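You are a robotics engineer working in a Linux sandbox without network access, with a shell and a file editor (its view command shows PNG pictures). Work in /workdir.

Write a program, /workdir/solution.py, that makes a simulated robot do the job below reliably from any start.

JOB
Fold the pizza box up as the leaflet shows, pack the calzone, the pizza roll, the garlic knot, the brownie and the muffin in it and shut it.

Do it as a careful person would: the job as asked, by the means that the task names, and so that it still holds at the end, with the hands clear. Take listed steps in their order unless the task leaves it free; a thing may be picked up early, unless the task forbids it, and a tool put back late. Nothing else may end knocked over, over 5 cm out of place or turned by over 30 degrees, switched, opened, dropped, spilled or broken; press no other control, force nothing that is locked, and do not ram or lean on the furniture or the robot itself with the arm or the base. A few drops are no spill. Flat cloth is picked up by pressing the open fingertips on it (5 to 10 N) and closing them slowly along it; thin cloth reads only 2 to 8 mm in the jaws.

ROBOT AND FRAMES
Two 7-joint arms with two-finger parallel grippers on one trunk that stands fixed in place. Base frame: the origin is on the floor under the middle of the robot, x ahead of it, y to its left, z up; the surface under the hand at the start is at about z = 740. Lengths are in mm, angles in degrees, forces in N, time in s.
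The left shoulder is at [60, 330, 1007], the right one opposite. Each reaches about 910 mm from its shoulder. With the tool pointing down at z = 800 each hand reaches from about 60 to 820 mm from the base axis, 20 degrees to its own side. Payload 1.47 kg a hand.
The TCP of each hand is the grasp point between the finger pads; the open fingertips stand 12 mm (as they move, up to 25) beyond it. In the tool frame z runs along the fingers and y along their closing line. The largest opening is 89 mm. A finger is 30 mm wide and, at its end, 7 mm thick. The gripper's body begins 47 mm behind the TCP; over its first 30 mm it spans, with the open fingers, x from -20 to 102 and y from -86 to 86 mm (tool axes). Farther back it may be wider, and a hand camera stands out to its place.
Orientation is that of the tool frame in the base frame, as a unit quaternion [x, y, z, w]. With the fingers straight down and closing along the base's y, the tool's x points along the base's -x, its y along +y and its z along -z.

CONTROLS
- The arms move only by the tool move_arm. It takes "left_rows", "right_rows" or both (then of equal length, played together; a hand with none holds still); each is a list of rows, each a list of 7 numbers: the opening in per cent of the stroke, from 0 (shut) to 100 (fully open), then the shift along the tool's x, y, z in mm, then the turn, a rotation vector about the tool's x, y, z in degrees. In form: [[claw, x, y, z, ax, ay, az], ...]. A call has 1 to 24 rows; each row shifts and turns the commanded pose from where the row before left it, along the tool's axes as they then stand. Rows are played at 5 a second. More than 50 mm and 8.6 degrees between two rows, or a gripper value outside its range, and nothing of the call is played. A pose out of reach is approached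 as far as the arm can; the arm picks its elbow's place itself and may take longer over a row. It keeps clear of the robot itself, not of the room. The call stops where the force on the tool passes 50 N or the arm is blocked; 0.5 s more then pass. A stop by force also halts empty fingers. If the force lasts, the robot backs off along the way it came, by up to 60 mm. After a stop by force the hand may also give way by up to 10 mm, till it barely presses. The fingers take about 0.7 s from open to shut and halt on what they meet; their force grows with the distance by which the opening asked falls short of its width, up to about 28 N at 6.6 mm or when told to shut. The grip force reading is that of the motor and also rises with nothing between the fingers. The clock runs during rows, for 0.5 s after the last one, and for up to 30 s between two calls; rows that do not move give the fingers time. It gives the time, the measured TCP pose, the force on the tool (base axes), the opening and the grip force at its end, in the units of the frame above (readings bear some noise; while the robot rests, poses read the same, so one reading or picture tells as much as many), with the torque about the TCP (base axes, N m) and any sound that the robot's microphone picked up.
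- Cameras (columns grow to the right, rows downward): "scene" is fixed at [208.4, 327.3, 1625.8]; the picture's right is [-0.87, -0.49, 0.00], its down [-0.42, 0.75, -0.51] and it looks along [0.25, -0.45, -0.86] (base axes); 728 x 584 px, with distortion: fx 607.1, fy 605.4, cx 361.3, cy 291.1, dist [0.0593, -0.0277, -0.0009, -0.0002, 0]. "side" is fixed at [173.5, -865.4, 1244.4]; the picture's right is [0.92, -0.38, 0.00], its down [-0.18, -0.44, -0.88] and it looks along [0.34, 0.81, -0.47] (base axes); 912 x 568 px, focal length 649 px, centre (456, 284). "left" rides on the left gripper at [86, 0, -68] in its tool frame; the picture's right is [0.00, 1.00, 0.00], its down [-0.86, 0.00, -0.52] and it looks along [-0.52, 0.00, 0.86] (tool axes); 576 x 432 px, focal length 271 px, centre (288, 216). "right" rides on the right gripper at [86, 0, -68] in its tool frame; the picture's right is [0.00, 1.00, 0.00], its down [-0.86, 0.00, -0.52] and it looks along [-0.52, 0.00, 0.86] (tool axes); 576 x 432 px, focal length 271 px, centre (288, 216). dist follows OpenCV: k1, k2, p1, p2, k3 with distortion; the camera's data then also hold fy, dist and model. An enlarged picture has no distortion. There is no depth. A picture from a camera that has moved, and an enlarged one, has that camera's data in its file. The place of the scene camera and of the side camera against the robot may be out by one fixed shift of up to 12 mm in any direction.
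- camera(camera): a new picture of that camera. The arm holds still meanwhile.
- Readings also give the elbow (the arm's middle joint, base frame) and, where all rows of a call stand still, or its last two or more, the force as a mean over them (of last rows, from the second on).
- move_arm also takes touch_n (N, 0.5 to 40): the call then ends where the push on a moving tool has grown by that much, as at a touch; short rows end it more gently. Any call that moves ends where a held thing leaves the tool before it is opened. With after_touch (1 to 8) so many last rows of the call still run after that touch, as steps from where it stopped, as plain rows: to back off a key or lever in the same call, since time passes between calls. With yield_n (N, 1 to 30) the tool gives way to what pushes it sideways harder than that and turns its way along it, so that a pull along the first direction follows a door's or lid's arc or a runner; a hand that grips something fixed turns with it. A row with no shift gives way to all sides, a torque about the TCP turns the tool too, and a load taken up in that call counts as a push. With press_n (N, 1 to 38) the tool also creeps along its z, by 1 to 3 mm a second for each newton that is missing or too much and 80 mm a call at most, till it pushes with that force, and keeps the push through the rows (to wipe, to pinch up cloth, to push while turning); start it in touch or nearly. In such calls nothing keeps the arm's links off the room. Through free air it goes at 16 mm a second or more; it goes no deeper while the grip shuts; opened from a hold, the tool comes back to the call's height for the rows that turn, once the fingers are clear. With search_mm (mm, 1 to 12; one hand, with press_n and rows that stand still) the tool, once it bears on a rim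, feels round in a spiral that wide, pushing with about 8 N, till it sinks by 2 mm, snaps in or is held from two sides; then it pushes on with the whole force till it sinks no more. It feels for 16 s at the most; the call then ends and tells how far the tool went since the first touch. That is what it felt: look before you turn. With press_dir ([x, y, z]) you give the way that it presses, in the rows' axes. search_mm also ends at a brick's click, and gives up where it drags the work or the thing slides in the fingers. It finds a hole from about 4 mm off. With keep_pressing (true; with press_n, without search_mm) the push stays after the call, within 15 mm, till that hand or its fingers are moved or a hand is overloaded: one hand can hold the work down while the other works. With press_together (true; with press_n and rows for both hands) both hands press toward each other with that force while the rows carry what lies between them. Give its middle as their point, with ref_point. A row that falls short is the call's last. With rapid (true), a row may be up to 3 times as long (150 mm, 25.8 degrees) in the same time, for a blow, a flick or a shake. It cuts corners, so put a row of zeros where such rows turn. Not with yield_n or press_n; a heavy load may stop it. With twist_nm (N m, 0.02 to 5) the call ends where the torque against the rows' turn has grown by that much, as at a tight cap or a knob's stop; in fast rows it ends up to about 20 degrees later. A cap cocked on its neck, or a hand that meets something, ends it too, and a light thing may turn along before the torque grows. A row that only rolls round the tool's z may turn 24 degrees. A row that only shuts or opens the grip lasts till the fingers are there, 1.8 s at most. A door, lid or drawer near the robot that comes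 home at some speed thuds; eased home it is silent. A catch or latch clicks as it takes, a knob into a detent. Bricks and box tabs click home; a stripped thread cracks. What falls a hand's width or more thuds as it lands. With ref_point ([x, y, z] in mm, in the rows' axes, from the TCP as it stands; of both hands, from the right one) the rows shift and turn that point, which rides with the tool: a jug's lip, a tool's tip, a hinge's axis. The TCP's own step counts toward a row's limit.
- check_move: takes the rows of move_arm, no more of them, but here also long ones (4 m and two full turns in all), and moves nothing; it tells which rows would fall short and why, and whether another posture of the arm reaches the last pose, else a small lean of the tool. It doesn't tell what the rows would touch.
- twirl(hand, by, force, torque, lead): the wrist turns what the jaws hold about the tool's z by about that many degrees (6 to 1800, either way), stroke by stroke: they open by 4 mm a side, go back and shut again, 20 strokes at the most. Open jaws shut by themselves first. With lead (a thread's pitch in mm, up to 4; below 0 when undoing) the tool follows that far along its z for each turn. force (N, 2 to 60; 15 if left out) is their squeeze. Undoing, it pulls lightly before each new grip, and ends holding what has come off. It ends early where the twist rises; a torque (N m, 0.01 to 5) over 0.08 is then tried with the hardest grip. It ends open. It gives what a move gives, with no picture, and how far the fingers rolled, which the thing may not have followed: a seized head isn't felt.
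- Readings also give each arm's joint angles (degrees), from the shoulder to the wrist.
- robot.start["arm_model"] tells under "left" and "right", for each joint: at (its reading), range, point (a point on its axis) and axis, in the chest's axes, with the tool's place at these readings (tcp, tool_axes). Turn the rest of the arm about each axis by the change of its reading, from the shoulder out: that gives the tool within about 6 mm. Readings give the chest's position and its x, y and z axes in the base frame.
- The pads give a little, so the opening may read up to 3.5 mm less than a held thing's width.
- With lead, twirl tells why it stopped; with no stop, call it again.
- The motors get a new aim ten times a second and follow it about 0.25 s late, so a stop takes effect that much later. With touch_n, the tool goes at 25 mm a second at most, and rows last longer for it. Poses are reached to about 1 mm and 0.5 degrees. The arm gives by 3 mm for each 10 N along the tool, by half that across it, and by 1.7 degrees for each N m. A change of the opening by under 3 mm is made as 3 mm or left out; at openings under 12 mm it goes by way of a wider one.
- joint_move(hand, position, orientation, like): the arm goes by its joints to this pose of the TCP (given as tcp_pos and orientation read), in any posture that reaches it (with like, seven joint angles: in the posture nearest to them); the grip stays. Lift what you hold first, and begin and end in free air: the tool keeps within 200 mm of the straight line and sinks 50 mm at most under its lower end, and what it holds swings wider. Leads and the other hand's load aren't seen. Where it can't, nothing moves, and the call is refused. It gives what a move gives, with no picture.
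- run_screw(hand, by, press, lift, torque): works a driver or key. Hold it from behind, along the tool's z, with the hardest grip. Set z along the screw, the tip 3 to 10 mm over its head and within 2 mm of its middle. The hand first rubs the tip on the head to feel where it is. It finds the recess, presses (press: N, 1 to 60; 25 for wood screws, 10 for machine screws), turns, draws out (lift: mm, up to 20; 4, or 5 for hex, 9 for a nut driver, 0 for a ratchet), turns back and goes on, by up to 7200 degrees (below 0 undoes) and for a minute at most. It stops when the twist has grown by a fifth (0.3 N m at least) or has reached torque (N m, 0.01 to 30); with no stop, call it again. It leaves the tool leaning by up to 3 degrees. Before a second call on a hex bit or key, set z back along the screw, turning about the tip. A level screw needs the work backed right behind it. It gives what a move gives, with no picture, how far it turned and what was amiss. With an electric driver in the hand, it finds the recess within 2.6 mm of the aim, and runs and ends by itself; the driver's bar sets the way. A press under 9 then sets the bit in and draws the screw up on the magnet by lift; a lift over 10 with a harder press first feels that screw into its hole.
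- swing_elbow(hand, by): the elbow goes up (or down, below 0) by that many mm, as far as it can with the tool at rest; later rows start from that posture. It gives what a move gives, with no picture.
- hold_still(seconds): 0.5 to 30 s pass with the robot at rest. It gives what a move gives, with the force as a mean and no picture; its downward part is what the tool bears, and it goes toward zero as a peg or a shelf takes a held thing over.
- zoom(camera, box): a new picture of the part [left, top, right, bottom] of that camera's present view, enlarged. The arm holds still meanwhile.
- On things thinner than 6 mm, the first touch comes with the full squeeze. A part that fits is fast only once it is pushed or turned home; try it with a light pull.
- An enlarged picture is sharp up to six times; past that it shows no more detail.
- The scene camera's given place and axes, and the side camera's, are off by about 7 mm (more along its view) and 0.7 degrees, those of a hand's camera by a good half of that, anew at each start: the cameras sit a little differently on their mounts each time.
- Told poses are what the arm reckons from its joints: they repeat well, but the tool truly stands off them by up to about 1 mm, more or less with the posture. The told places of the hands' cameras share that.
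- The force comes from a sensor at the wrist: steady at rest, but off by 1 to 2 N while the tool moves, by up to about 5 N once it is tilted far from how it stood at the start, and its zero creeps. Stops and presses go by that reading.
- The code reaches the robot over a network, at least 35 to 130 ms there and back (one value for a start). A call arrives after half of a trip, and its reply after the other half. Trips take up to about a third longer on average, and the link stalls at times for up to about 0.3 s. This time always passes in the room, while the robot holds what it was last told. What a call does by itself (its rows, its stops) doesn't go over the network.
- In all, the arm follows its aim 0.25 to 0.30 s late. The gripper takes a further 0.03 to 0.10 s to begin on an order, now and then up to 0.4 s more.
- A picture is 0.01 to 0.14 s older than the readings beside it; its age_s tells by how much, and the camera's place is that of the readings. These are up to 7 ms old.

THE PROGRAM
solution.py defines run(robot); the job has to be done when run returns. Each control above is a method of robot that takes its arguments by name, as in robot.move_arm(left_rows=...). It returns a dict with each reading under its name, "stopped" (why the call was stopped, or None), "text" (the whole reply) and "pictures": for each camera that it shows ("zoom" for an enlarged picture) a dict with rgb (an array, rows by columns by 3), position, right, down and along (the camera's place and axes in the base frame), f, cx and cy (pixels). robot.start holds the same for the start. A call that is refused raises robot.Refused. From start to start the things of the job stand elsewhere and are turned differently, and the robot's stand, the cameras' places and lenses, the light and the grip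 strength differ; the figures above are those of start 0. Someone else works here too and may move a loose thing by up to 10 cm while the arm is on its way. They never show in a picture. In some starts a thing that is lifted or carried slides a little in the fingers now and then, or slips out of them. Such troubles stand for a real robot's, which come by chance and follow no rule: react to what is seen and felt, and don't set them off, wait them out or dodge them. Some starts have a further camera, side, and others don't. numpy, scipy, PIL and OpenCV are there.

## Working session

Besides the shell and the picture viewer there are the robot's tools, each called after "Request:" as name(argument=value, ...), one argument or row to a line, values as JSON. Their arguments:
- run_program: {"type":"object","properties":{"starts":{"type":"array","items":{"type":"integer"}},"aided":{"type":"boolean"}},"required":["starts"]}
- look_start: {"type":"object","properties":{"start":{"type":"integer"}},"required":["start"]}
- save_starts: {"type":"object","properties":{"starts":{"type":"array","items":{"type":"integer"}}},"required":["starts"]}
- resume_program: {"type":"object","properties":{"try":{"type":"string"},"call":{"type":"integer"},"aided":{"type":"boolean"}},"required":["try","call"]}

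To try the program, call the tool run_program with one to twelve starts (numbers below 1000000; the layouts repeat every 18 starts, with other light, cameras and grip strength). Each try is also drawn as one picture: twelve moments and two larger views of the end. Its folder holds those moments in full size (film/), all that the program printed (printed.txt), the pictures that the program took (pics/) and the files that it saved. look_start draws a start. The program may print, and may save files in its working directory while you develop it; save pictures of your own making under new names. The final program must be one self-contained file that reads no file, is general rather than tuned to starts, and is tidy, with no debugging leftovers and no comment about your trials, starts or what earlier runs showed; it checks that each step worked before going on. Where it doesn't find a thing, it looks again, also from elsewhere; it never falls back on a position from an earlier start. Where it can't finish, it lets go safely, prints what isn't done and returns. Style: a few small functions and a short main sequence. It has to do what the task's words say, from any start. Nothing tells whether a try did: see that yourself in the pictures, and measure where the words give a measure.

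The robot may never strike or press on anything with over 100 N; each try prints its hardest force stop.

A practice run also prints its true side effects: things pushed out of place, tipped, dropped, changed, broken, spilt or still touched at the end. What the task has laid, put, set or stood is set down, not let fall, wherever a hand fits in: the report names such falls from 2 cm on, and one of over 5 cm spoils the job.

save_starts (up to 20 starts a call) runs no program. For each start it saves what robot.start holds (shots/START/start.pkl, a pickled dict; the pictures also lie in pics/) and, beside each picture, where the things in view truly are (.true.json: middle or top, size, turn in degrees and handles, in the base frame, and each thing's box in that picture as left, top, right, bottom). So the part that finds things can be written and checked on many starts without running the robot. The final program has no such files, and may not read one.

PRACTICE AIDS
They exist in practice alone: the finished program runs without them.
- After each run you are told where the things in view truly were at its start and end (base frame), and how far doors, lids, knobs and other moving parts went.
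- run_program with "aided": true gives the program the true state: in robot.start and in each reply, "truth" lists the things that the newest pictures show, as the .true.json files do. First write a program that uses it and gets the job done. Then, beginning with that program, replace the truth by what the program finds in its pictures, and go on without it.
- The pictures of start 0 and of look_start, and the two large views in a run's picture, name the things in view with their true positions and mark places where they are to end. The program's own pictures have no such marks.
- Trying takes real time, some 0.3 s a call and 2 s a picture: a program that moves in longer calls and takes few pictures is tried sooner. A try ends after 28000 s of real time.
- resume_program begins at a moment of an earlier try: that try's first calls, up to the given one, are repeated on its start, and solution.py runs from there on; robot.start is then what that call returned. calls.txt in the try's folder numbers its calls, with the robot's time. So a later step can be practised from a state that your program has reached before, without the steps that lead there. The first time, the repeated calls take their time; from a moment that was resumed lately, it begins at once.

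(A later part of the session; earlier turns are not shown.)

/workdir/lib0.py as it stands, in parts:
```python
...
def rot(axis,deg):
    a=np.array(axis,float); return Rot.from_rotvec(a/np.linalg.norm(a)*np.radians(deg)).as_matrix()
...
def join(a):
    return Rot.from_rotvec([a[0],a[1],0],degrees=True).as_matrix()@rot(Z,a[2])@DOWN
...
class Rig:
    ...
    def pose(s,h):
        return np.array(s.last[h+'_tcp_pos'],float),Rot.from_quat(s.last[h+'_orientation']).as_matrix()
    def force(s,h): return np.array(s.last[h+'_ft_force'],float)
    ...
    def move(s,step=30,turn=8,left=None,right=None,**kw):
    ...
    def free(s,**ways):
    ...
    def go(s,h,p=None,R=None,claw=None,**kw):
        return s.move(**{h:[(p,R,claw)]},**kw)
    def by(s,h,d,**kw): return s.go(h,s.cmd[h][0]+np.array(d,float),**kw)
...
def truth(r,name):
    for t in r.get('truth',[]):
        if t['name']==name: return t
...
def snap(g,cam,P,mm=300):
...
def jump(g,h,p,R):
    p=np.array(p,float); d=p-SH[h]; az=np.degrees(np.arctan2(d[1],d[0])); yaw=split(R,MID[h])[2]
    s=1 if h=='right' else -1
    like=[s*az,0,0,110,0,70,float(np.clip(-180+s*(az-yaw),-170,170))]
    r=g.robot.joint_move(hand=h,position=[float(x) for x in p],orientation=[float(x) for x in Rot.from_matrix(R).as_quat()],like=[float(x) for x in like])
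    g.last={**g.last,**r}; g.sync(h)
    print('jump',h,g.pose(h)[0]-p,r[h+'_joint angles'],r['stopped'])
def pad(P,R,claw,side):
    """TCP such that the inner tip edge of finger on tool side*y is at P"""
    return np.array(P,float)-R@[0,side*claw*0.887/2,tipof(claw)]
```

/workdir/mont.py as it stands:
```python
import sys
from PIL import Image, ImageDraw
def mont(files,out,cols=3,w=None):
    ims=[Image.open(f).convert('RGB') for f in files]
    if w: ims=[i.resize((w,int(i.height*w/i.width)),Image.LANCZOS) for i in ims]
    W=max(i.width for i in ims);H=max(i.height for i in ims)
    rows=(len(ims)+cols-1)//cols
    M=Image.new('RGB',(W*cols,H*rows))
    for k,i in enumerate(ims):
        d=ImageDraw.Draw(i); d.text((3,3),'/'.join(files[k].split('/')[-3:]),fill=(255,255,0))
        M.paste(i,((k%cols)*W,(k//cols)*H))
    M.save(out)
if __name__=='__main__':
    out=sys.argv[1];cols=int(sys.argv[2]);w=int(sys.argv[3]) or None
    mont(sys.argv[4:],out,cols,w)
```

View /workdir/v/a.png

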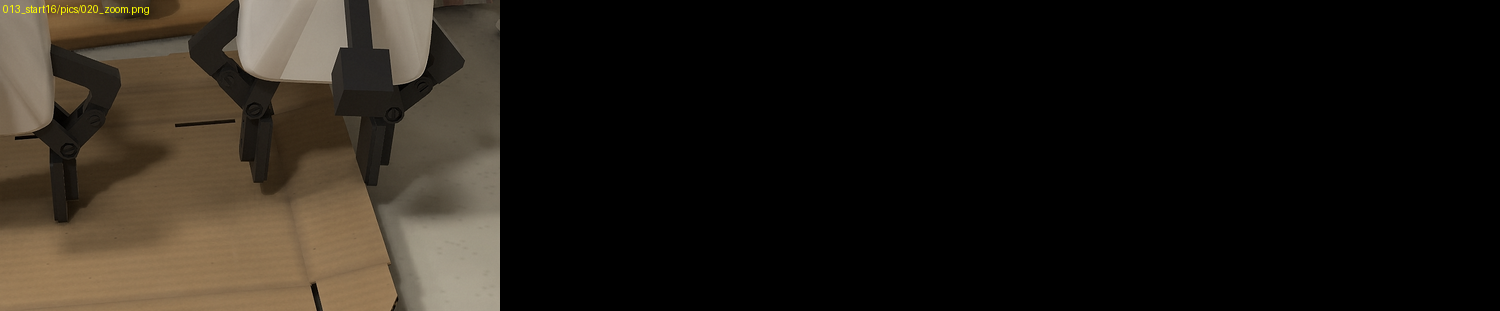

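```bash
cd /workdir && ls && cat lib0.py && cat e8.py && cat zm.sh && cat tools.py
```

```text
e1.py
e2.py
e3.py
e4.py
e5.py
e6.py
e7.py
e8.py
lib0.py
mont.py
pics
runs
shots
solution.py
start0
tools.py
v
zm.sh
import numpy as np, cv2
from scipy.spatial.transform import Rotation as Rot
np.set_printoptions(precision=1,suppress=True,linewidth=200)
def rot(axis,deg):
    a=np.array(axis,float); return Rot.from_rotvec(a/np.linalg.norm(a)*np.radians(deg)).as_matrix()
X,Y,Z=np.eye(3)
DOWN=np.diag([-1.,1,-1])
def frame(z,y):
    z=np.array(z,float);z/=np.linalg.norm(z);y=np.array(y,float);y=y-z*(y@z);y/=np.linalg.norm(y)
    return np.c_[np.cross(y,z),y,z]
def join(a):
    return Rot.from_rotvec([a[0],a[1],0],degrees=True).as_matrix()@rot(Z,a[2])@DOWN
def split(R,near):
    ax=np.cross(-Z,R[:,2]); n=np.linalg.norm(ax)
    sw=ax/max(n,1e-12)*np.arctan2(n,-R[2,2])
    T=Rot.from_rotvec(-sw).as_matrix()@R@DOWN
    yaw=np.degrees(np.arctan2(T[1,0],T[0,0]))
    return np.r_[np.degrees(sw[:2]),(yaw-near+180)%360-180+near]
MID={'left':150,'right':-150}
class Rig:
    def __init__(s,robot):
        s.robot=robot; s.last=robot.start; s.cmd={}; s.claw={}; s.n=0; s.seen=set()
        for h in ('left','right'):
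            s.cmd[h]=s.pose(h); s.claw[h]=min(100,robot.start[h+'_gripper_width']/0.887)
    def pose(s,h):
        return np.array(s.last[h+'_tcp_pos'],float),Rot.from_quat(s.last[h+'_orientation']).as_matrix()
    def force(s,h): return np.array(s.last[h+'_ft_force'],float)
    def sync(s,h): s.cmd[h]=s.pose(h)
    def move(s,step=30,turn=8,left=None,right=None,**kw):
        ways={h:w for h,w in (('left',left),('right',right)) if w is not None}
        segs={}
        for h,way in ways.items():
            p,R=s.cmd[h]; c=s.claw[h]; a=split(R,MID[h]); segs[h]=[]
            for w in way:
                q=p if w[0] is None else np.array(w[0],float)
                b=a if len(w)<2 or w[1] is None else split(w[1],MID[h])
                if abs(abs(b[2]-a[2])-360)<25: b=split(w[1],a[2])
                c=c if len(w)<3 or w[2] is None else w[2]
                segs[h].append((p,a,q,b,c)); p,a=q,b
        ends={h:[(*s.cmd[h],s.claw[h])] for h in ways}
        for i in range(len(next(iter(segs.values())))):
            n=1
            for h in ways:
                p,a,q,b,c=segs[h][i]
                n=max(n,int(np.ceil(np.linalg.norm(q-p)/step-1e-6)),int(np.ceil((np.linalg.norm((b-a)[:2])+abs(b[2]-a[2]))/turn-1e-6)))
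            for h in ways:
                p,a,q,b,c=segs[h][i]
                ends[h]+=[(p+(q-p)*k/n,join(a+(b-a)*k/n),c) for k in range(1,n+1)]
        out={h:[[float(e[2]),*map(float,d[1].T@(e[0]-d[0])),*map(float,Rot.from_matrix(d[1].T@e[1]).as_rotvec(degrees=True))] for d,e in zip(E,E[1:])] for h,E in ends.items()}
        N=len(next(iter(out.values())))
        for a in range(0,N,24):
            r=s.robot.move_arm(**{h+'_rows':out[h][a:a+24] for h in ways},**kw); s.last={**s.last,**r}; s.n+=1
            txt=r['text'].split('clock:')[0].strip()
            if txt not in s.seen and 'force on the tool changed' not in txt: print('TXT',txt); s.seen.add(txt)
            for h in ways:
                e=ends[h][min(a+24,N)]; s.cmd[h]=e[:2]; s.claw[h]=e[2]
            if r['stopped'] or 'press_n' in kw or 'yield_n' in kw:
                for h in ways: s.sync(h)
                if r['stopped']:
                    if 'touch_n' not in kw: print('STOP',r['stopped'])
                    break
        return r
    def free(s,**ways):
        for k in range(3):
            s.move(**ways); bad={}
            for h in ('left','right'):
                if h not in ways: continue
                p,R=s.pose(h); q,Q=s.cmd[h]
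                e=np.linalg.norm(p-q); a=np.degrees(Rot.from_matrix(R.T@Q).magnitude())
                if e>2 or a>1.2:
                    print('SHORT',h,p-q,round(a,1),s.last[h+'_joint angles']); bad[h]=[(q,Q)]; s.sync(h)
            if not bad: return True
            ways=bad
    def go(s,h,p=None,R=None,claw=None,**kw):
        return s.move(**{h:[(p,R,claw)]},**kw)
    def by(s,h,d,**kw): return s.go(h,s.cmd[h][0]+np.array(d,float),**kw)
    def show(s,tag='',hands=('left','right')):
        o=tag+' t=%.1f'%s.last['clock']
        for h in hands:
            o+=f" | {h[0]} p={s.pose(h)[0]} e={s.pose(h)[0]-s.cmd[h][0]} F={s.force(h)} w={s.last[h+'_gripper_width']} g={s.last[h+'_gripper_force']}"
        print(o)
def truth(r,name):
    for t in r.get('truth',[]):
        if t['name']==name: return t
def proj(p,P):
    d=np.asarray(P,float)-p['position']; z=d@np.array(p['along']); x=d@np.array(p['right'])/z; y=d@np.array(p['down'])/z
    return np.stack([p['cx']+p['f']*x,p['cy']+p.get('fy',p['f'])*y],-1)
def snap(g,cam,P,mm=300):
    if not hasattr(g,'cams'): g.cams={}
    if cam not in g.cams: g.cams[cam]=g.robot.start['pictures'].get(cam) or g.robot.camera(camera=cam)['pictures'][cam]
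    p=g.cams[cam]; H,W=p['rgb'].shape[:2]; c=proj(p,P); w=mm*p['f']/np.linalg.norm(np.array(P)-p['position'])/2; h=w*H/W
    c=np.clip(c,[w,h],[W-w,H-h])
    r=g.robot.zoom(camera=cam,box=[int(c[0]-w),int(c[1]-h),int(c[0]+w),int(c[1]+h)])
    b=truth(r,'pizza box')
    print('   ',b and (b['centre'],b['yaw'],b['tilt']),{t['name'][10:]:t['now'] for t in r.get('truth',[]) if 'now' in t and abs(t['now'])>0.5})
    return r
SH={'left':np.array([60,330,0.]),'right':np.array([60,-330,0.])}
def tipof(claw): return np.interp(claw,[0,12,25,50,75,100],[24.4,25.1,25,23.5,19.5,12.2])
def hold(g,h,P,R,claw,N=22,side=(0,0,0)):
    P=np.array(P,float); t=R[:,2]*tipof(claw)
    g.free(**{h:[(P-t+[0,0,15],R,claw)]}); F0=g.force(h)
    g.go(h,P-t-[0,0,8],touch_n=3,step=4)
    rad=(P-SH[h])*[1,1,0]; rad/=np.linalg.norm(rad)
    d=N/1.8
    g.by(h,-Z*d-rad*d*0.45,step=4)
    for k in range(2):
        F=g.force(h)-F0; print('hold',F,g.pose(h)[0]-g.cmd[h][0])
        g.by(h,(F-[0,0,N]-np.array(side))/2.5)
    print('hold',g.force(h)-F0,g.pose(h)[0]-g.cmd[h][0])
def jump(g,h,p,R):
    p=np.array(p,float); d=p-SH[h]; az=np.degrees(np.arctan2(d[1],d[0])); yaw=split(R,MID[h])[2]
    s=1 if h=='right' else -1
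    like=[s*az,0,0,110,0,70,float(np.clip(-180+s*(az-yaw),-170,170))]
    r=g.robot.joint_move(hand=h,position=[float(x) for x in p],orientation=[float(x) for x in Rot.from_matrix(R).as_quat()],like=[float(x) for x in like])
    g.last={**g.last,**r}; g.sync(h)
    print('jump',h,g.pose(h)[0]-p,r[h+'_joint angles'],r['stopped'])
def pad(P,R,claw,side):
    """TCP such that the inner tip edge of finger on tool side*y is at P"""
    return np.array(P,float)-R@[0,side*claw*0.887/2,tipof(claw)]
def run(robot):
    g=Rig(robot)
    b=truth(robot.start,'pizza box'); yaw=b['yaw']-180; C=np.array([*b['centre'][:2],740.]);B=rot(Z,yaw)
    W=lambda *p:C+B@p
    def sh(tag,h='right'):
        print(tag,B.T@(g.pose(h)[0]-C),'e',B.T@(g.pose(h)[0]-g.cmd[h][0]),'F',B.T@g.force(h),g.last['right_gripper_width'],'L',B.T@g.force('left'),g.last['left_gripper_width'])
    def look():
        r=snap(g,'side',W(60,0,20),280); t=truth(r,'pizza box left side'); return t and t['now']
    Rl=B@join([0,-2.2,270]); Rr=B@join([0,5,-270])
    jump(g,"left",[300,100,950],join([0,0,270])); jump(g,"right",[500,-200,950],join([0,0,-270]))
    # both have tool y = -u (right, yaw -270) / +u (left, yaw 270)
    print(B.T@Rl[:,1],B.T@Rr[:,1])
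    g.free(left=[(pad(W(-134,0,20),Rl,100,-1),Rl,100)],right=[(pad(W(134,0,20),Rr,60,-1),Rr,60)])
    g.go('right',pad(W(134,0,-5),Rr,60,-1),touch_n=2,step=4); sh('rt'); dz=(g.cmd['right'][0]-pad(W(134,0,0),Rr,60,-1))[2]
    g.go('left',pad(W(-134,0,-5),Rl,100,-1),touch_n=2,step=4); sh('lt','left')
    g.by('left',B@[0,0,-1.5]);  g.by('left',B@[5,0,0]); sh('lt','left')
    P=lambda u,z,R=Rr:(pad(W(u,0,z+dz),R,60,-1),R)
    for pre in (6,10,14):
        g.move(right=[P(136,5),P(136,-1)]); sh('down')
        g.move(right=[P(130-pre,-0.5)],step=3); sh('push')
        for a in (3,7,11,15,20,25):
            g.move(right=[P(130-pre-41*(1-np.cos(np.radians(a))),1+41*np.sin(np.radians(a)))],step=6); sh(str(a))
            if abs(g.force('right')).max()<1: break
        if look()>8: break
#!/bin/bash
# montage of zooms of last run: zm.sh cols width [first last] [run]
d=${5:-$(ls -d runs/*|tail -1)}
fs=($(ls $d/pics/*zoom.png)); n=${#fs[@]}; a=${3:-0}; b=${4:-$n}
python3 mont.py v/a.png $1 $2 ${fs[@]:$a:$((b-a))}
import json,glob,numpy as np,cv2
from PIL import Image
def load(f):
    f=f.replace('.png','').replace('.json','')
    j=json.load(open(f+'.json')); j['rgb']=np.array(Image.open(f+'.png').convert('RGB')); return j
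def proj(p,P):
    d=np.asarray(P,float)-p['position']; z=d@np.array(p['along']); x=d@np.array(p['right'])/z; y=d@np.array(p['down'])/z
    if 'dist' in p:
        k1,k2,p1,p2,k3=p['dist']; r2=x*x+y*y; k=1+k1*r2+k2*r2**2+k3*r2**3
        x,y=x*k+2*p1*x*y+p2*(r2+2*x*x),y*k+p1*(r2+2*y*y)+2*p2*x*y
    return np.stack([p['cx']+p['f']*x,p['cy']+p.get('fy',p['f'])*y],-1)
def rect(p,o,eu,ev,ur,vr,s):
    u=np.arange(ur[0],ur[1],1/s);v=np.arange(vr[0],vr[1],1/s)
    P=np.array(o)+u[None,:,None]*np.array(eu)+v[:,None,None]*np.array(ev)
    q=(proj(p,P)-0.5).astype(np.float32)
    return cv2.remap(p['rgb'],q[...,0],q[...,1],cv2.INTER_LINEAR)
def grid(im,ur,vr,s,d=10):
    o=im.copy()
    for u in range(int(np.ceil(ur[0]/d))*d,int(ur[1]),d):
        x=int(round((u-ur[0])*s)); cv2.line(o,(x,0),(x,o.shape[0]),(0,255,255) if u%50==0 else (0,120,255),1)
    for v in range(int(np.ceil(vr[0]/d))*d,int(vr[1]),d):
        y=int(round((v-vr[0])*s)); cv2.line(o,(0,y),(o.shape[1],y),(0,255,255) if v%50==0 else (0,120,255),1)
    o=cv2.addWeighted(im,.75,o,.25,0)
    for u in range(int(np.ceil(ur[0]/50))*50,int(ur[1]),50): cv2.putText(o,str(u),(int((u-ur[0])*s)+2,12),0,.4,(255,255,0))
    for v in range(int(np.ceil(vr[0]/50))*50,int(vr[1]),50): cv2.putText(o,str(v),(2,int((v-vr[0])*s)-2),0,.4,(255,255,0))
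    return o
```

View /workdir/start0/pics/000_scene.png

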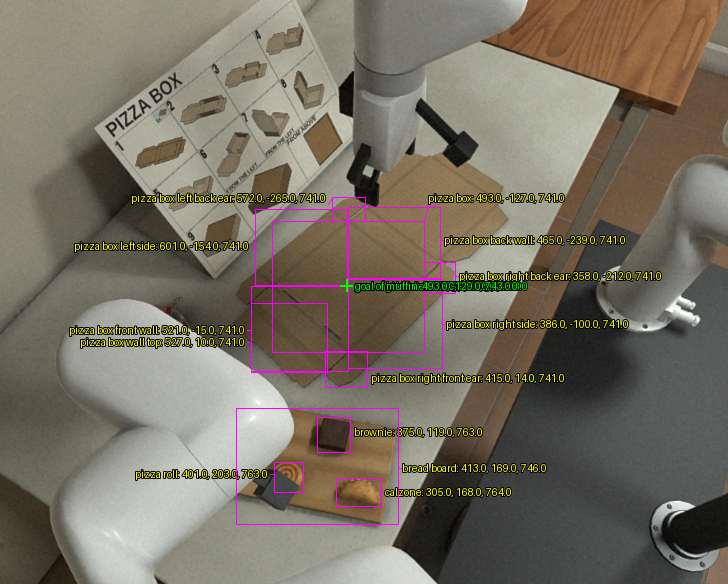

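```bash
cd /workdir && cat > e9.py <<'EOF'
def run(robot):
    g=Rig(robot)
    b=truth(robot.start,'pizza box'); yaw=b['yaw']-180; C=np.array([*b['centre'][:2],740.]);B=rot(Z,yaw)
    W=lambda *p:C+B@p
    def sh(tag,h='right'):
        print(tag,B.T@(g.pose(h)[0]-C),'e',B.T@(g.pose(h)[0]-g.cmd[h][0]),'F',B.T@g.force(h),'L',B.T@g.force('left'))
    def look():
        r=snap(g,'side',W(30,0,20),330); t=truth(r,'pizza box left side'); return t and t['now']
    Rl=B@join([0,-2.2,270]); Rr=B@join([0,3,-270])
    jump(g,"left",[300,100,950],join([0,0,270])); jump(g,"right",[500,-200,950],join([0,0,-270]))
    g.free(left=[(pad(W(-134,0,20),Rl,100,-1),Rl,100)],right=[(pad(W(134,0,20),Rr,50,-1),Rr,50)])
    g.go('right',pad(W(134,0,-5),Rr,50,-1),touch_n=2,step=4); sh('rt'); dz=(g.cmd['right'][0]-pad(W(134,0,0),Rr,50,-1))[2]
    g.go('left',pad(W(-134,0,-5),Rl,100,-1),touch_n=2,step=4); sh('lt','left')
    g.by('left',B@[4,0,0]); g.by('left',B@[0,0,-5]);  sh('lt','left')
    P=lambda u,z,R=Rr:(pad(W(u,0,z+dz),R,50,-1),R)
    pre=6
    g.move(right=[P(136,5),P(136,-1)]); sh('down')
    g.move(right=[P(130-pre,-0.5)],step=3); sh('push')
    for a in (5,10,15,20,25,30,40,50,60,75,90):
        s=np.sin(np.radians(a))
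        g.move(right=[P(130-pre*(1-a/150)-41*(1-np.cos(np.radians(a))),min(1+41*s,18+a/9))],step=6); sh(str(a))
        if a in (15,30,60,90): look()
    for u in (80,72,64,56):
        g.move(right=[P(125,28)],step=10); look()
        g.move(right=[P(u,28)],step=10); sh('over'); look()
    g.move(right=[P(125,28)],step=10); look()
    robot.hold_still(seconds=20); look()
EOF
cat lib0.py e9.py > solution.py
```

```text
(no output)
```

Request:
run_program(
  starts=[16],
  aided=true,
)

```text
start 16: the program ran to its end; ended at 71 s after 44 calls; force stops 0; side effects: pizza box is still touched; pizza box right side is still touched; picture: runs/014_start16/film.png
truly, at the start (base frame, mm): pizza box middle [397.0, -127.0, 741.0], turned 165.0 degrees; calzone middle [320.0, 193.0, 764.0], turned -93.0 degrees; pizza box inside top [397.0, -129.0, 743.0], turned 165.0 degrees; pizza roll middle [422.0, 191.0, 763.0], turned -93.0 degrees; garlic knot middle [524.0, 186.0, 763.0], turned -93.0 degrees; brownie middle [368.0, 122.0, 763.0], turned -93.0 degrees; muffin middle [470.0, 117.0, 766.0], turned -93.0 degrees; dishtowel middle [677.0, 156.0, 768.0], its own corners [[634.0, 176.0, 741.0], [664.0, 237.0, 766.0], [632.0, 220.0, 768.0], [717.0, 38.0, 754.0]], 16% lying open; pizza box right side middle [291.0, -98.0, 741.0], turned to 0.0 degrees (shut 90.0, open 0.0); pizza box back wall middle [367.0, -239.0, 741.0], turned to -0.0 degrees (shut 90.0, open 0.0); bread board middle [420.0, 155.0, 746.0], turned -93.0 degrees; pizza box right back ear middle [260.0, -209.0, 741.0], turned to 0.0 degrees (shut 90.0, open 0.0); pizza box left side middle [504.0, -157.0, 741.0], turned to 0.0 degrees (shut 90.0, open 0.0); pizza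 box front wall middle [428.0, -16.0, 741.0], turned to -0.0 degrees (shut 90.0, open 0.0); pizza box right front ear middle [322.0, 16.0, 741.0], turned to -0.0 degrees (shut 90.0, open 0.0); pizza box wall top middle [435.0, 8.0, 741.0], turned to 0.0 degrees (shut 90.0, open 0.0)
truly, at the end (base frame, mm): pizza box middle [397.0, -129.0, 741.0], turned 164.0 degrees; calzone middle [320.0, 193.0, 764.0], turned -93.0 degrees; pizza box inside top [397.0, -131.0, 743.0], turned 164.0 degrees; pizza roll middle [422.0, 191.0, 763.0], turned -93.0 degrees; garlic knot middle [524.0, 186.0, 763.0], turned -93.0 degrees; brownie middle [368.0, 122.0, 763.0], turned -93.0 degrees; muffin middle [470.0, 117.0, 766.0], turned -93.0 degrees; pizza box right side middle [291.0, -100.0, 742.0], turned to 0.6 degrees (shut 90.0, open 0.0); pizza box left side middle [504.0, -159.0, 744.0], turned to 7.5 degrees (shut 90.0, open 0.0); pizza box right back ear middle [260.0, -211.0, 742.0], turned to 0.0 degrees (shut 90.0, open 0.0); pizza box right front ear middle [323.0, 14.0, 742.0], turned to 0.0 degrees (shut 90.0, open 0.0); pizza box left front ear middle [535.0, -45.0, 744.0], turned to -0.0 degrees (shut 90.0, open 0.0); pizza box left back ear middle [473.0, -270.0, 744.0], turned to 0.0 degrees (shut 90.0, open 0.0); pizza box back wall middle [366.0, -241.0, 741.0], turned to 0.0 degrees (shut 90.0, open 0.0); pizza box front wall middle [429.0, -18.0, 742.0], turned to 0.1 degrees (shut 90.0, open 0.0); pizza box wall top middle [435.0, 6.0, 742.0], turned to -0.0 degrees (shut 90.0, open 0.0)
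truly, parts that move: pizza box right side turns from 90 (shut) to 0 (open) degrees: 0 at the start, 0 to 3.2 on the way, 0.6 at the end; pizza box back wall turns from 90 (shut) to 0 (open) degrees: -0 at the start, -0 to 1 on the way, 0 at the end; pizza box right back ear turns from 90 (shut) to 0 (open) degrees: 0 at the start, 0 to 0 on the way, 0 at the end; pizza box left side turns from 90 (shut) to 0 (open) degrees: 0 at the start, 0 to 29 on the way, 7.5 at the end; pizza box front wall turns from 90 (shut) to 0 (open) degrees: -0 at the start, -0 to 0.1 on the way, 0.1 at the end; pizza box right front ear turns from 90 (shut) to 0 (open) degrees: -0 at the start, -0 to -0 on the way, 0 at the end; pizza box wall top turns from 90 (shut) to 0 (open) degrees: 0 at the start, 0 to 0 on the way, -0 at the end; pizza box inner wall turns from 90 (shut) to 0 (open) degrees: 0 at the start, 0 to 0 on the way, 0 at the end
0.1 -0.1  4.5] F [-3.   4.1 10.2] L [-3.   4.1 10.2]
down [115.3  -0.2  25.1] e [ 0.2 -0.2  1. ] F [-0.1 -0.3  1.8] L [-2.8  3.8 10. ]
push [109.9  -0.9  27. ] e [ 6.8 -0.9  2.4] F [11.1  0.4 -0.5] L [-5.7  2.4 11.1]
5 [109.5  -1.1  31.9] e [ 6.4 -1.1  2.2] F [10.9  0.4 -1. ] L [-6.4  2.7 11.7]
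10 [109.4  -1.1  34.8] e [ 6.6 -1.1  1.6] F [10.9  0.3 -1.4] L [-6.9  3.  12. ]
15 [108.5  -0.9  38.3] e [ 6.3 -0.9  1.6] F [11.3 -0.4 -1.5] L [-7.2  3.  12.4]
    ([396.0, -128.0, 744.0], 165.0, 2) {'right side': 1.8, 'left side': 9.5, 'back wall': 0.6}
20 [107.9  -1.2  42.4] e [ 6.5 -1.2  2.3] F [12.1  0.3 -1.6] L [-7.8  3.1 12.7]
25 [107.   -1.5  45.1] e [ 6.8 -1.5  1.7] F [12.3  0.3 -1.5] L [-8.3  3.2 13.2]
30 [106.3  -1.2  47.9] e [ 7.5 -1.2  1.5] F [13.  -0.2 -1.6] L [-8.9  3.2 13.6]
    ([396.0, -129.0, 746.0], 165.0, 3) {'right side': 3.2, 'left side': 15.9, 'back wall': 1.0}
40 [102.5  -1.   50.7] e [ 7.4 -1.   3.2] F [12.1 -0.4  0.1] L [-7.9  1.5 11.9]
50 [90.   0.1 49.5] e [-0.4  0.1  0.8] F [0.  0.  0.1] L [-5.4  0.7 10. ]
60 [84.8  0.2 50.5] e [-0.1  0.2  0.7] F [-0.2 -0.1  0. ] L [-5.2  0.7  9.9]
    ([397.0, -129.0, 741.0], 165.0, 0) {'right side': 0.7, 'left side': 7.5}
75 [75.2  0.2 51.9] e [-0.5  0.2  0.5] F [-0.   0.1  0.4] L [-5.2  0.7  9.9]
90 [65.6 -0.  53.2] e [-0.  -0.   0.1] F [0. 0. 0.] L [-5.3  0.8  9.9]
    ([397.0, -129.0, 741.0], 165.0, 0) {'right side': 0.7, 'left side': 7.5}
    ([397.0, -129.0, 741.0], 165.0, 0) {'right side': 0.7, 'left side': 7.5}
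over [58.5  0.  52.9] e [-0.6  0.  -0.2] F [-0.2 -0.4  0. ] L [-5.   0.5  9.8]
    ([397.0, -129.0, 741.0], 165.0, 0) {'right side': 0.7, 'left side': 7.5}
    ([397.0, -129.0, 741.0], 165.0, 0) {'right side': 0.7, 'left side': 7.5}
over [51.1 -0.2 53.1] e [ 0.  -0.2  0. ] F [ 0.4 -0.2  0.1] L [-5.   0.6 10. ]
    ([397.0, -129.0, 741.0], 165.0, 0) {'right side': 0.7, 'left side': 7.5}
    ([397.0, -129.0, 741.0], 165.0, 0) {'right side': 0.7, 'left side': 7.5}
over [44.5 -0.2 54.1] e [ 1.4 -0.2  1. ] F [3.5 0.3 0.9] L [-5.5  1.  10.3]
    ([397.0, -129.0, 741.0], 165.0, 0) {'right side': 0.7, 'left side': 7.5}
    ([397.0, -129.0, 741.0], 165.0, 0) {'right side': 0.7, 'left side': 7.5}
over [39.8  0.1 56.1] e [4.7 0.1 3. ] F [ 7.8 -0.5  1.8] L [-9.   1.8 11. ]
    ([397.0, -129.0, 741.0], 165.0, 0) {'right side': 0.7, 'left side': 7.5}
    ([397.0, -129.0, 741.0], 164.0, 0) {'right side': 0.6, 'left side': 7.5}
    ([397.0, -129.0, 741.0], 164.0, 0) {'right side': 0.6, 'left side': 7.5}
```

```bash
cd /workdir
cat > e10.py <<'EOF'
def run(robot):
    g=Rig(robot)
    b=truth(robot.start,'pizza box'); yaw=b['yaw']-180; C=np.array([*b['centre'][:2],740.]);B=rot(Z,yaw)
    W=lambda *p:C+B@p
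    def sh(tag,h='right'):
        print(tag,B.T@(g.pose(h)[0]-C),'e',B.T@(g.pose(h)[0]-g.cmd[h][0]),'F',B.T@g.force('right'),'L',B.T@g.force('left'))
    def look():
        r=snap(g,'side',W(30,0,20),330); t=truth(r,'pizza box left side'); return t and t['now']
    Rl=B@join([0,-1,270]); Rr=B@join([0,2,-270])
    jump(g,"left",[300,100,950],join([0,0,270])); jump(g,"right",[500,-200,950],join([0,0,-270]))
    g.free(left=[(pad(W(-134,0,20),Rl,100,-1),Rl,100)],right=[(pad(W(134,0,20),Rr,40,-1),Rr,40)])
    g.go('right',pad(W(134,0,-5),Rr,40,-1),touch_n=2,step=4); sh('rt'); dz=(g.cmd['right'][0]-pad(W(134,0,0),Rr,40,-1))[2]
    g.go('left',pad(W(-134,0,-5),Rl,100,-1),touch_n=2,step=4); sh('lt','left')
    g.by('left',B@[4,0,0]); g.by('left',B@[0,0,-6]);  sh('lt','left')
    P=lambda u,z,R=Rr:(pad(W(u,0,z+dz),R,40,-1),R)
    g.move(right=[P(136,5),P(136,-1)]); sh('down')
    A=16
    def arc(a):
        s,c=np.sin(np.radians(a)),np.cos(np.radians(a)); T=min(21*np.radians(a),8)
        return P(89+41*c+(-A*c-T*s)/1.7,-0.5+41*s+(-A*s+T*c)/3)
    g.move(right=[arc(0)],step=3); sh('push')
    for a in (5,10,15,20,30,40,50):
        g.move(right=[arc(a)],step=6); sh(str(a))
        if a in (20,50): look()
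    g.move(right=[arc(40),arc(30),P(135,20)],step=10); look()
    g.move(right=[P(135,3),P(124,4),P(117,12),P(108,19),P(98,24),P(89,26)],step=10); sh('up'); look()
    for u in (80,76,72):
        g.move(right=[P(125,26)],step=10); look()
        g.move(right=[P(u,26)],step=10); sh('over'); look()
    g.move(right=[P(105,26)],step=10); look()
EOF
cat lib0.py e10.py > solution.py
```

```text
(no output)
```

Request:
run_program(
  starts=[16],
  aided=true,
)

```text
start 16: the program ran to its end; ended at 46 s after 36 calls; force stops 0; side effects: pizza box is still touched; pizza box right side is still touched; picture: runs/015_start16/film.png
truly, at the start (base frame, mm): pizza box middle [397.0, -127.0, 741.0], turned 165.0 degrees; calzone middle [320.0, 193.0, 764.0], turned -93.0 degrees; pizza box inside top [397.0, -129.0, 743.0], turned 165.0 degrees; pizza roll middle [422.0, 191.0, 763.0], turned -93.0 degrees; garlic knot middle [524.0, 186.0, 763.0], turned -93.0 degrees; brownie middle [368.0, 122.0, 763.0], turned -93.0 degrees; muffin middle [470.0, 117.0, 766.0], turned -93.0 degrees; dishtowel middle [677.0, 156.0, 768.0], its own corners [[634.0, 176.0, 741.0], [664.0, 237.0, 766.0], [632.0, 220.0, 768.0], [717.0, 38.0, 754.0]], 16% lying open; pizza box right side middle [291.0, -98.0, 741.0], turned to 0.0 degrees (shut 90.0, open 0.0); pizza box back wall middle [367.0, -239.0, 741.0], turned to -0.0 degrees (shut 90.0, open 0.0); bread board middle [420.0, 155.0, 746.0], turned -93.0 degrees; pizza box right back ear middle [260.0, -209.0, 741.0], turned to 0.0 degrees (shut 90.0, open 0.0); pizza box left side middle [504.0, -157.0, 741.0], turned to 0.0 degrees (shut 90.0, open 0.0); pizza box front wall middle [428.0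, -16.0, 741.0], turned to -0.0 degrees (shut 90.0, open 0.0); pizza box right front ear middle [322.0, 16.0, 741.0], turned to -0.0 degrees (shut 90.0, open 0.0); pizza box wall top middle [435.0, 8.0, 741.0], turned to 0.0 degrees (shut 90.0, open 0.0)
truly, at the end (base frame, mm): pizza box middle [398.0, -128.0, 741.0], turned 165.0 degrees; calzone middle [320.0, 193.0, 764.0], turned -93.0 degrees; pizza box inside top [398.0, -130.0, 743.0], turned 165.0 degrees; pizza roll middle [422.0, 191.0, 763.0], turned -93.0 degrees; garlic knot middle [524.0, 186.0, 763.0], turned -93.0 degrees; brownie middle [368.0, 122.0, 763.0], turned -93.0 degrees; muffin middle [470.0, 117.0, 766.0], turned -93.0 degrees; pizza box right side middle [292.0, -99.0, 741.0], turned to -0.1 degrees (shut 90.0, open 0.0); pizza box left side middle [505.0, -158.0, 741.0], turned to 0.0 degrees (shut 90.0, open 0.0); pizza box right back ear middle [261.0, -210.0, 742.0], turned to 0.1 degrees (shut 90.0, open 0.0); pizza box right front ear middle [323.0, 15.0, 742.0], turned to 0.1 degrees (shut 90.0, open 0.0); pizza box left back ear middle [474.0, -269.0, 742.0], turned to 0.0 degrees (shut 90.0, open 0.0); pizza box left front ear middle [536.0, -44.0, 742.0], turned to 0.0 degrees (shut 90.0, open 0.0); pizza box back wall middle [368.0, -240.0, 741.0], turned to 0.0 degrees (shut 90.0, open 0.0); pizza box front wall middle [429.0, -17.0, 741.0], turned to 0.0 degrees (shut 90.0, open 0.0); pizza box wall top middle [436.0, 7.0, 742.0], turned to -0.0 degrees (shut 90.0, open 0.0)
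truly, parts that move: pizza box right side turns from 90 (shut) to 0 (open) degrees: 0 at the start, -0.1 to 0 on the way, -0.1 at the end; pizza box back wall turns from 90 (shut) to 0 (open) degrees: -0 at the start, -0 to -0 on the way, 0 at the end; pizza box right back ear turns from 90 (shut) to 0 (open) degrees: 0 at the start, 0 to 0.1 on the way, 0.1 at the end; pizza box left side turns from 90 (shut) to 0 (open) degrees: 0 at the start, 0 to 0 on the way, 0 at the end; pizza box front wall turns from 90 (shut) to 0 (open) degrees: -0 at the start, -0 to -0 on the way, 0 at the end; pizza box right front ear turns from 90 (shut) to 0 (open) degrees: -0 at the start, -0 to 0.1 on the way, 0.1 at the end; pizza box wall top turns from 90 (shut) to 0 (open) degrees: 0 at the start, 0 to 0 on the way, -0 at the end; pizza box inner wall turns from 90 (shut) to 0 (open) degrees: 0 at the start, 0 to 0 on the way, 0 at the end
jump left [-0.2  0.3 -0.2] [11.2, -30.0, 29.3, 144.3, 15.9, 63.4, 119.8] None
jump right [-0.2  0.3 -0.1] [22.1, -0.9, -5.6, 120.9, -0.2, 60.1, 106.5] None
TXT 
rt [117.5   0.6  26.8] e [0. 0. 0.] F [-0.3 -0.4  0.8] L [0.  0.  0.5]
lt [-89.6  -0.3  14.3] e [0. 0. 0.] F [-0.2 -0.1  0.2] L [-0.1  0.1  0.9]
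lt [-85.2  -0.5  14.3] e [ 0.4 -0.2  6. ] F [-0.1 -0.2  0.3] L [-3.8  4.4 14.2]
down [119.7  -0.3  26.6] e [ 0.6 -0.3  0.8] F [ 0.1 -0.6  1.6] L [-3.6  4.3 14. ]
push [104.3   1.   27.8] e [0.6 1.  1.5] F [1.9 0.1 3.1] L [-3.7  4.3 14.1]
5 [102.9  -0.1  29.6] e [-0.6 -0.1 -0.4] F [0.1 0.1 0.1] L [-3.7  4.2 14. ]
10 [102.7   0.3  33.6] e [-0.1  0.3 -0.1] F [0.2 0.1 0.1] L [-3.6  4.3 14.1]
15 [101.2   0.   37.9] e [-0.5  0.   0.6] F [-0.  -0.2  0.1] L [-3.8  4.4 14.3]
20 [99.7  0.3 41. ] e [-0.6  0.3  0.2] F [0.  0.2 0.1] L [-3.7  4.1 14.1]
    ([398.0, -128.0, 741.0], 165.0, 0) {}
30 [97.2 -0.4 46.7] e [ 0.1 -0.4  0.3] F [-0.   0.1  0.1] L [-3.7  4.2 14. ]
40 [93.  -0.  51.6] e [-0.3 -0.   0.3] F [ 0.1 -0.1  0.1] L [-3.7  4.  14. ]
50 [88.2 -0.2 55.2] e [-0.6 -0.2 -0.1] F [-0.   0.1  0.1] L [-3.7  4.1 13.7]
    ([398.0, -128.0, 741.0], 165.0, 0) {}
    ([398.0, -128.0, 741.0], 165.0, 0) {}
up [71.5 -0.3 53.2] e [-0.6 -0.3  0.4] F [-0.2 -0.1 -0.1] L [-3.5  3.9 13.7]
    ([398.0, -128.0, 741.0], 165.0, 0) {}
    ([398.0, -128.0, 741.0], 165.0, 0) {}
over [62.8 -0.2 53.4] e [-0.3 -0.2  0.6] F [0.1 0.  0.1] L [-3.5  3.8 13.9]
    ([398.0, -128.0, 741.0], 165.0, 0) {}
    ([398.0, -128.0, 741.0], 165.0, 0) {}
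over [58.5  0.  52.8] e [-0.6  0.   0. ] F [-0.3 -0.5  0.1] L [-3.3  3.6 13.4]
    ([398.0, -128.0, 741.0], 165.0, 0) {}
    ([398.0, -128.0, 741.0], 165.0, 0) {}
over [55.3  0.2 52.9] e [0.2 0.2 0.1] F [ 0.1 -0.1  0. ] L [-3.5  3.8 13.9]
    ([398.0, -128.0, 741.0], 165.0, 0) {}
    ([398.0, -128.0, 741.0], 165.0, 0) {}
```

```bash
cd /workdir
sed -i 's/join(\[0,2,-270\])/join([0,5,-270])/; s/Rr,40/Rr,60/g; s/R,40,-1/R,60,-1/; s/join(\[0,-1,270\])/join([0,-1.5,270])/' e10.py
python3 - <<'EOF'
s=open('/workdir/e10.py').read()
s=s.replace("P=lambda u,z,R=Rr:(pad(W(u,0,z+dz),R,60,-1),R)","P=lambda u,z,R=Rr,c=60:(pad(W(u,0,z+dz),R,c,-1),R,c)")
s=s.replace("    for u in (80,76,72):","    R2=B@join([0,10,-270])\n    for u in (80,76,72):").replace("P(125,26)","P(115,26,R2,35)").replace("P(u,26)","P(u,26,R2,35)").replace("P(105,26)","P(105,26,R2,35)")
open('/workdir/e10.py','w').write(s)
EOF
cat lib0.py e10.py > solution.py
```

```text
(no output)
```

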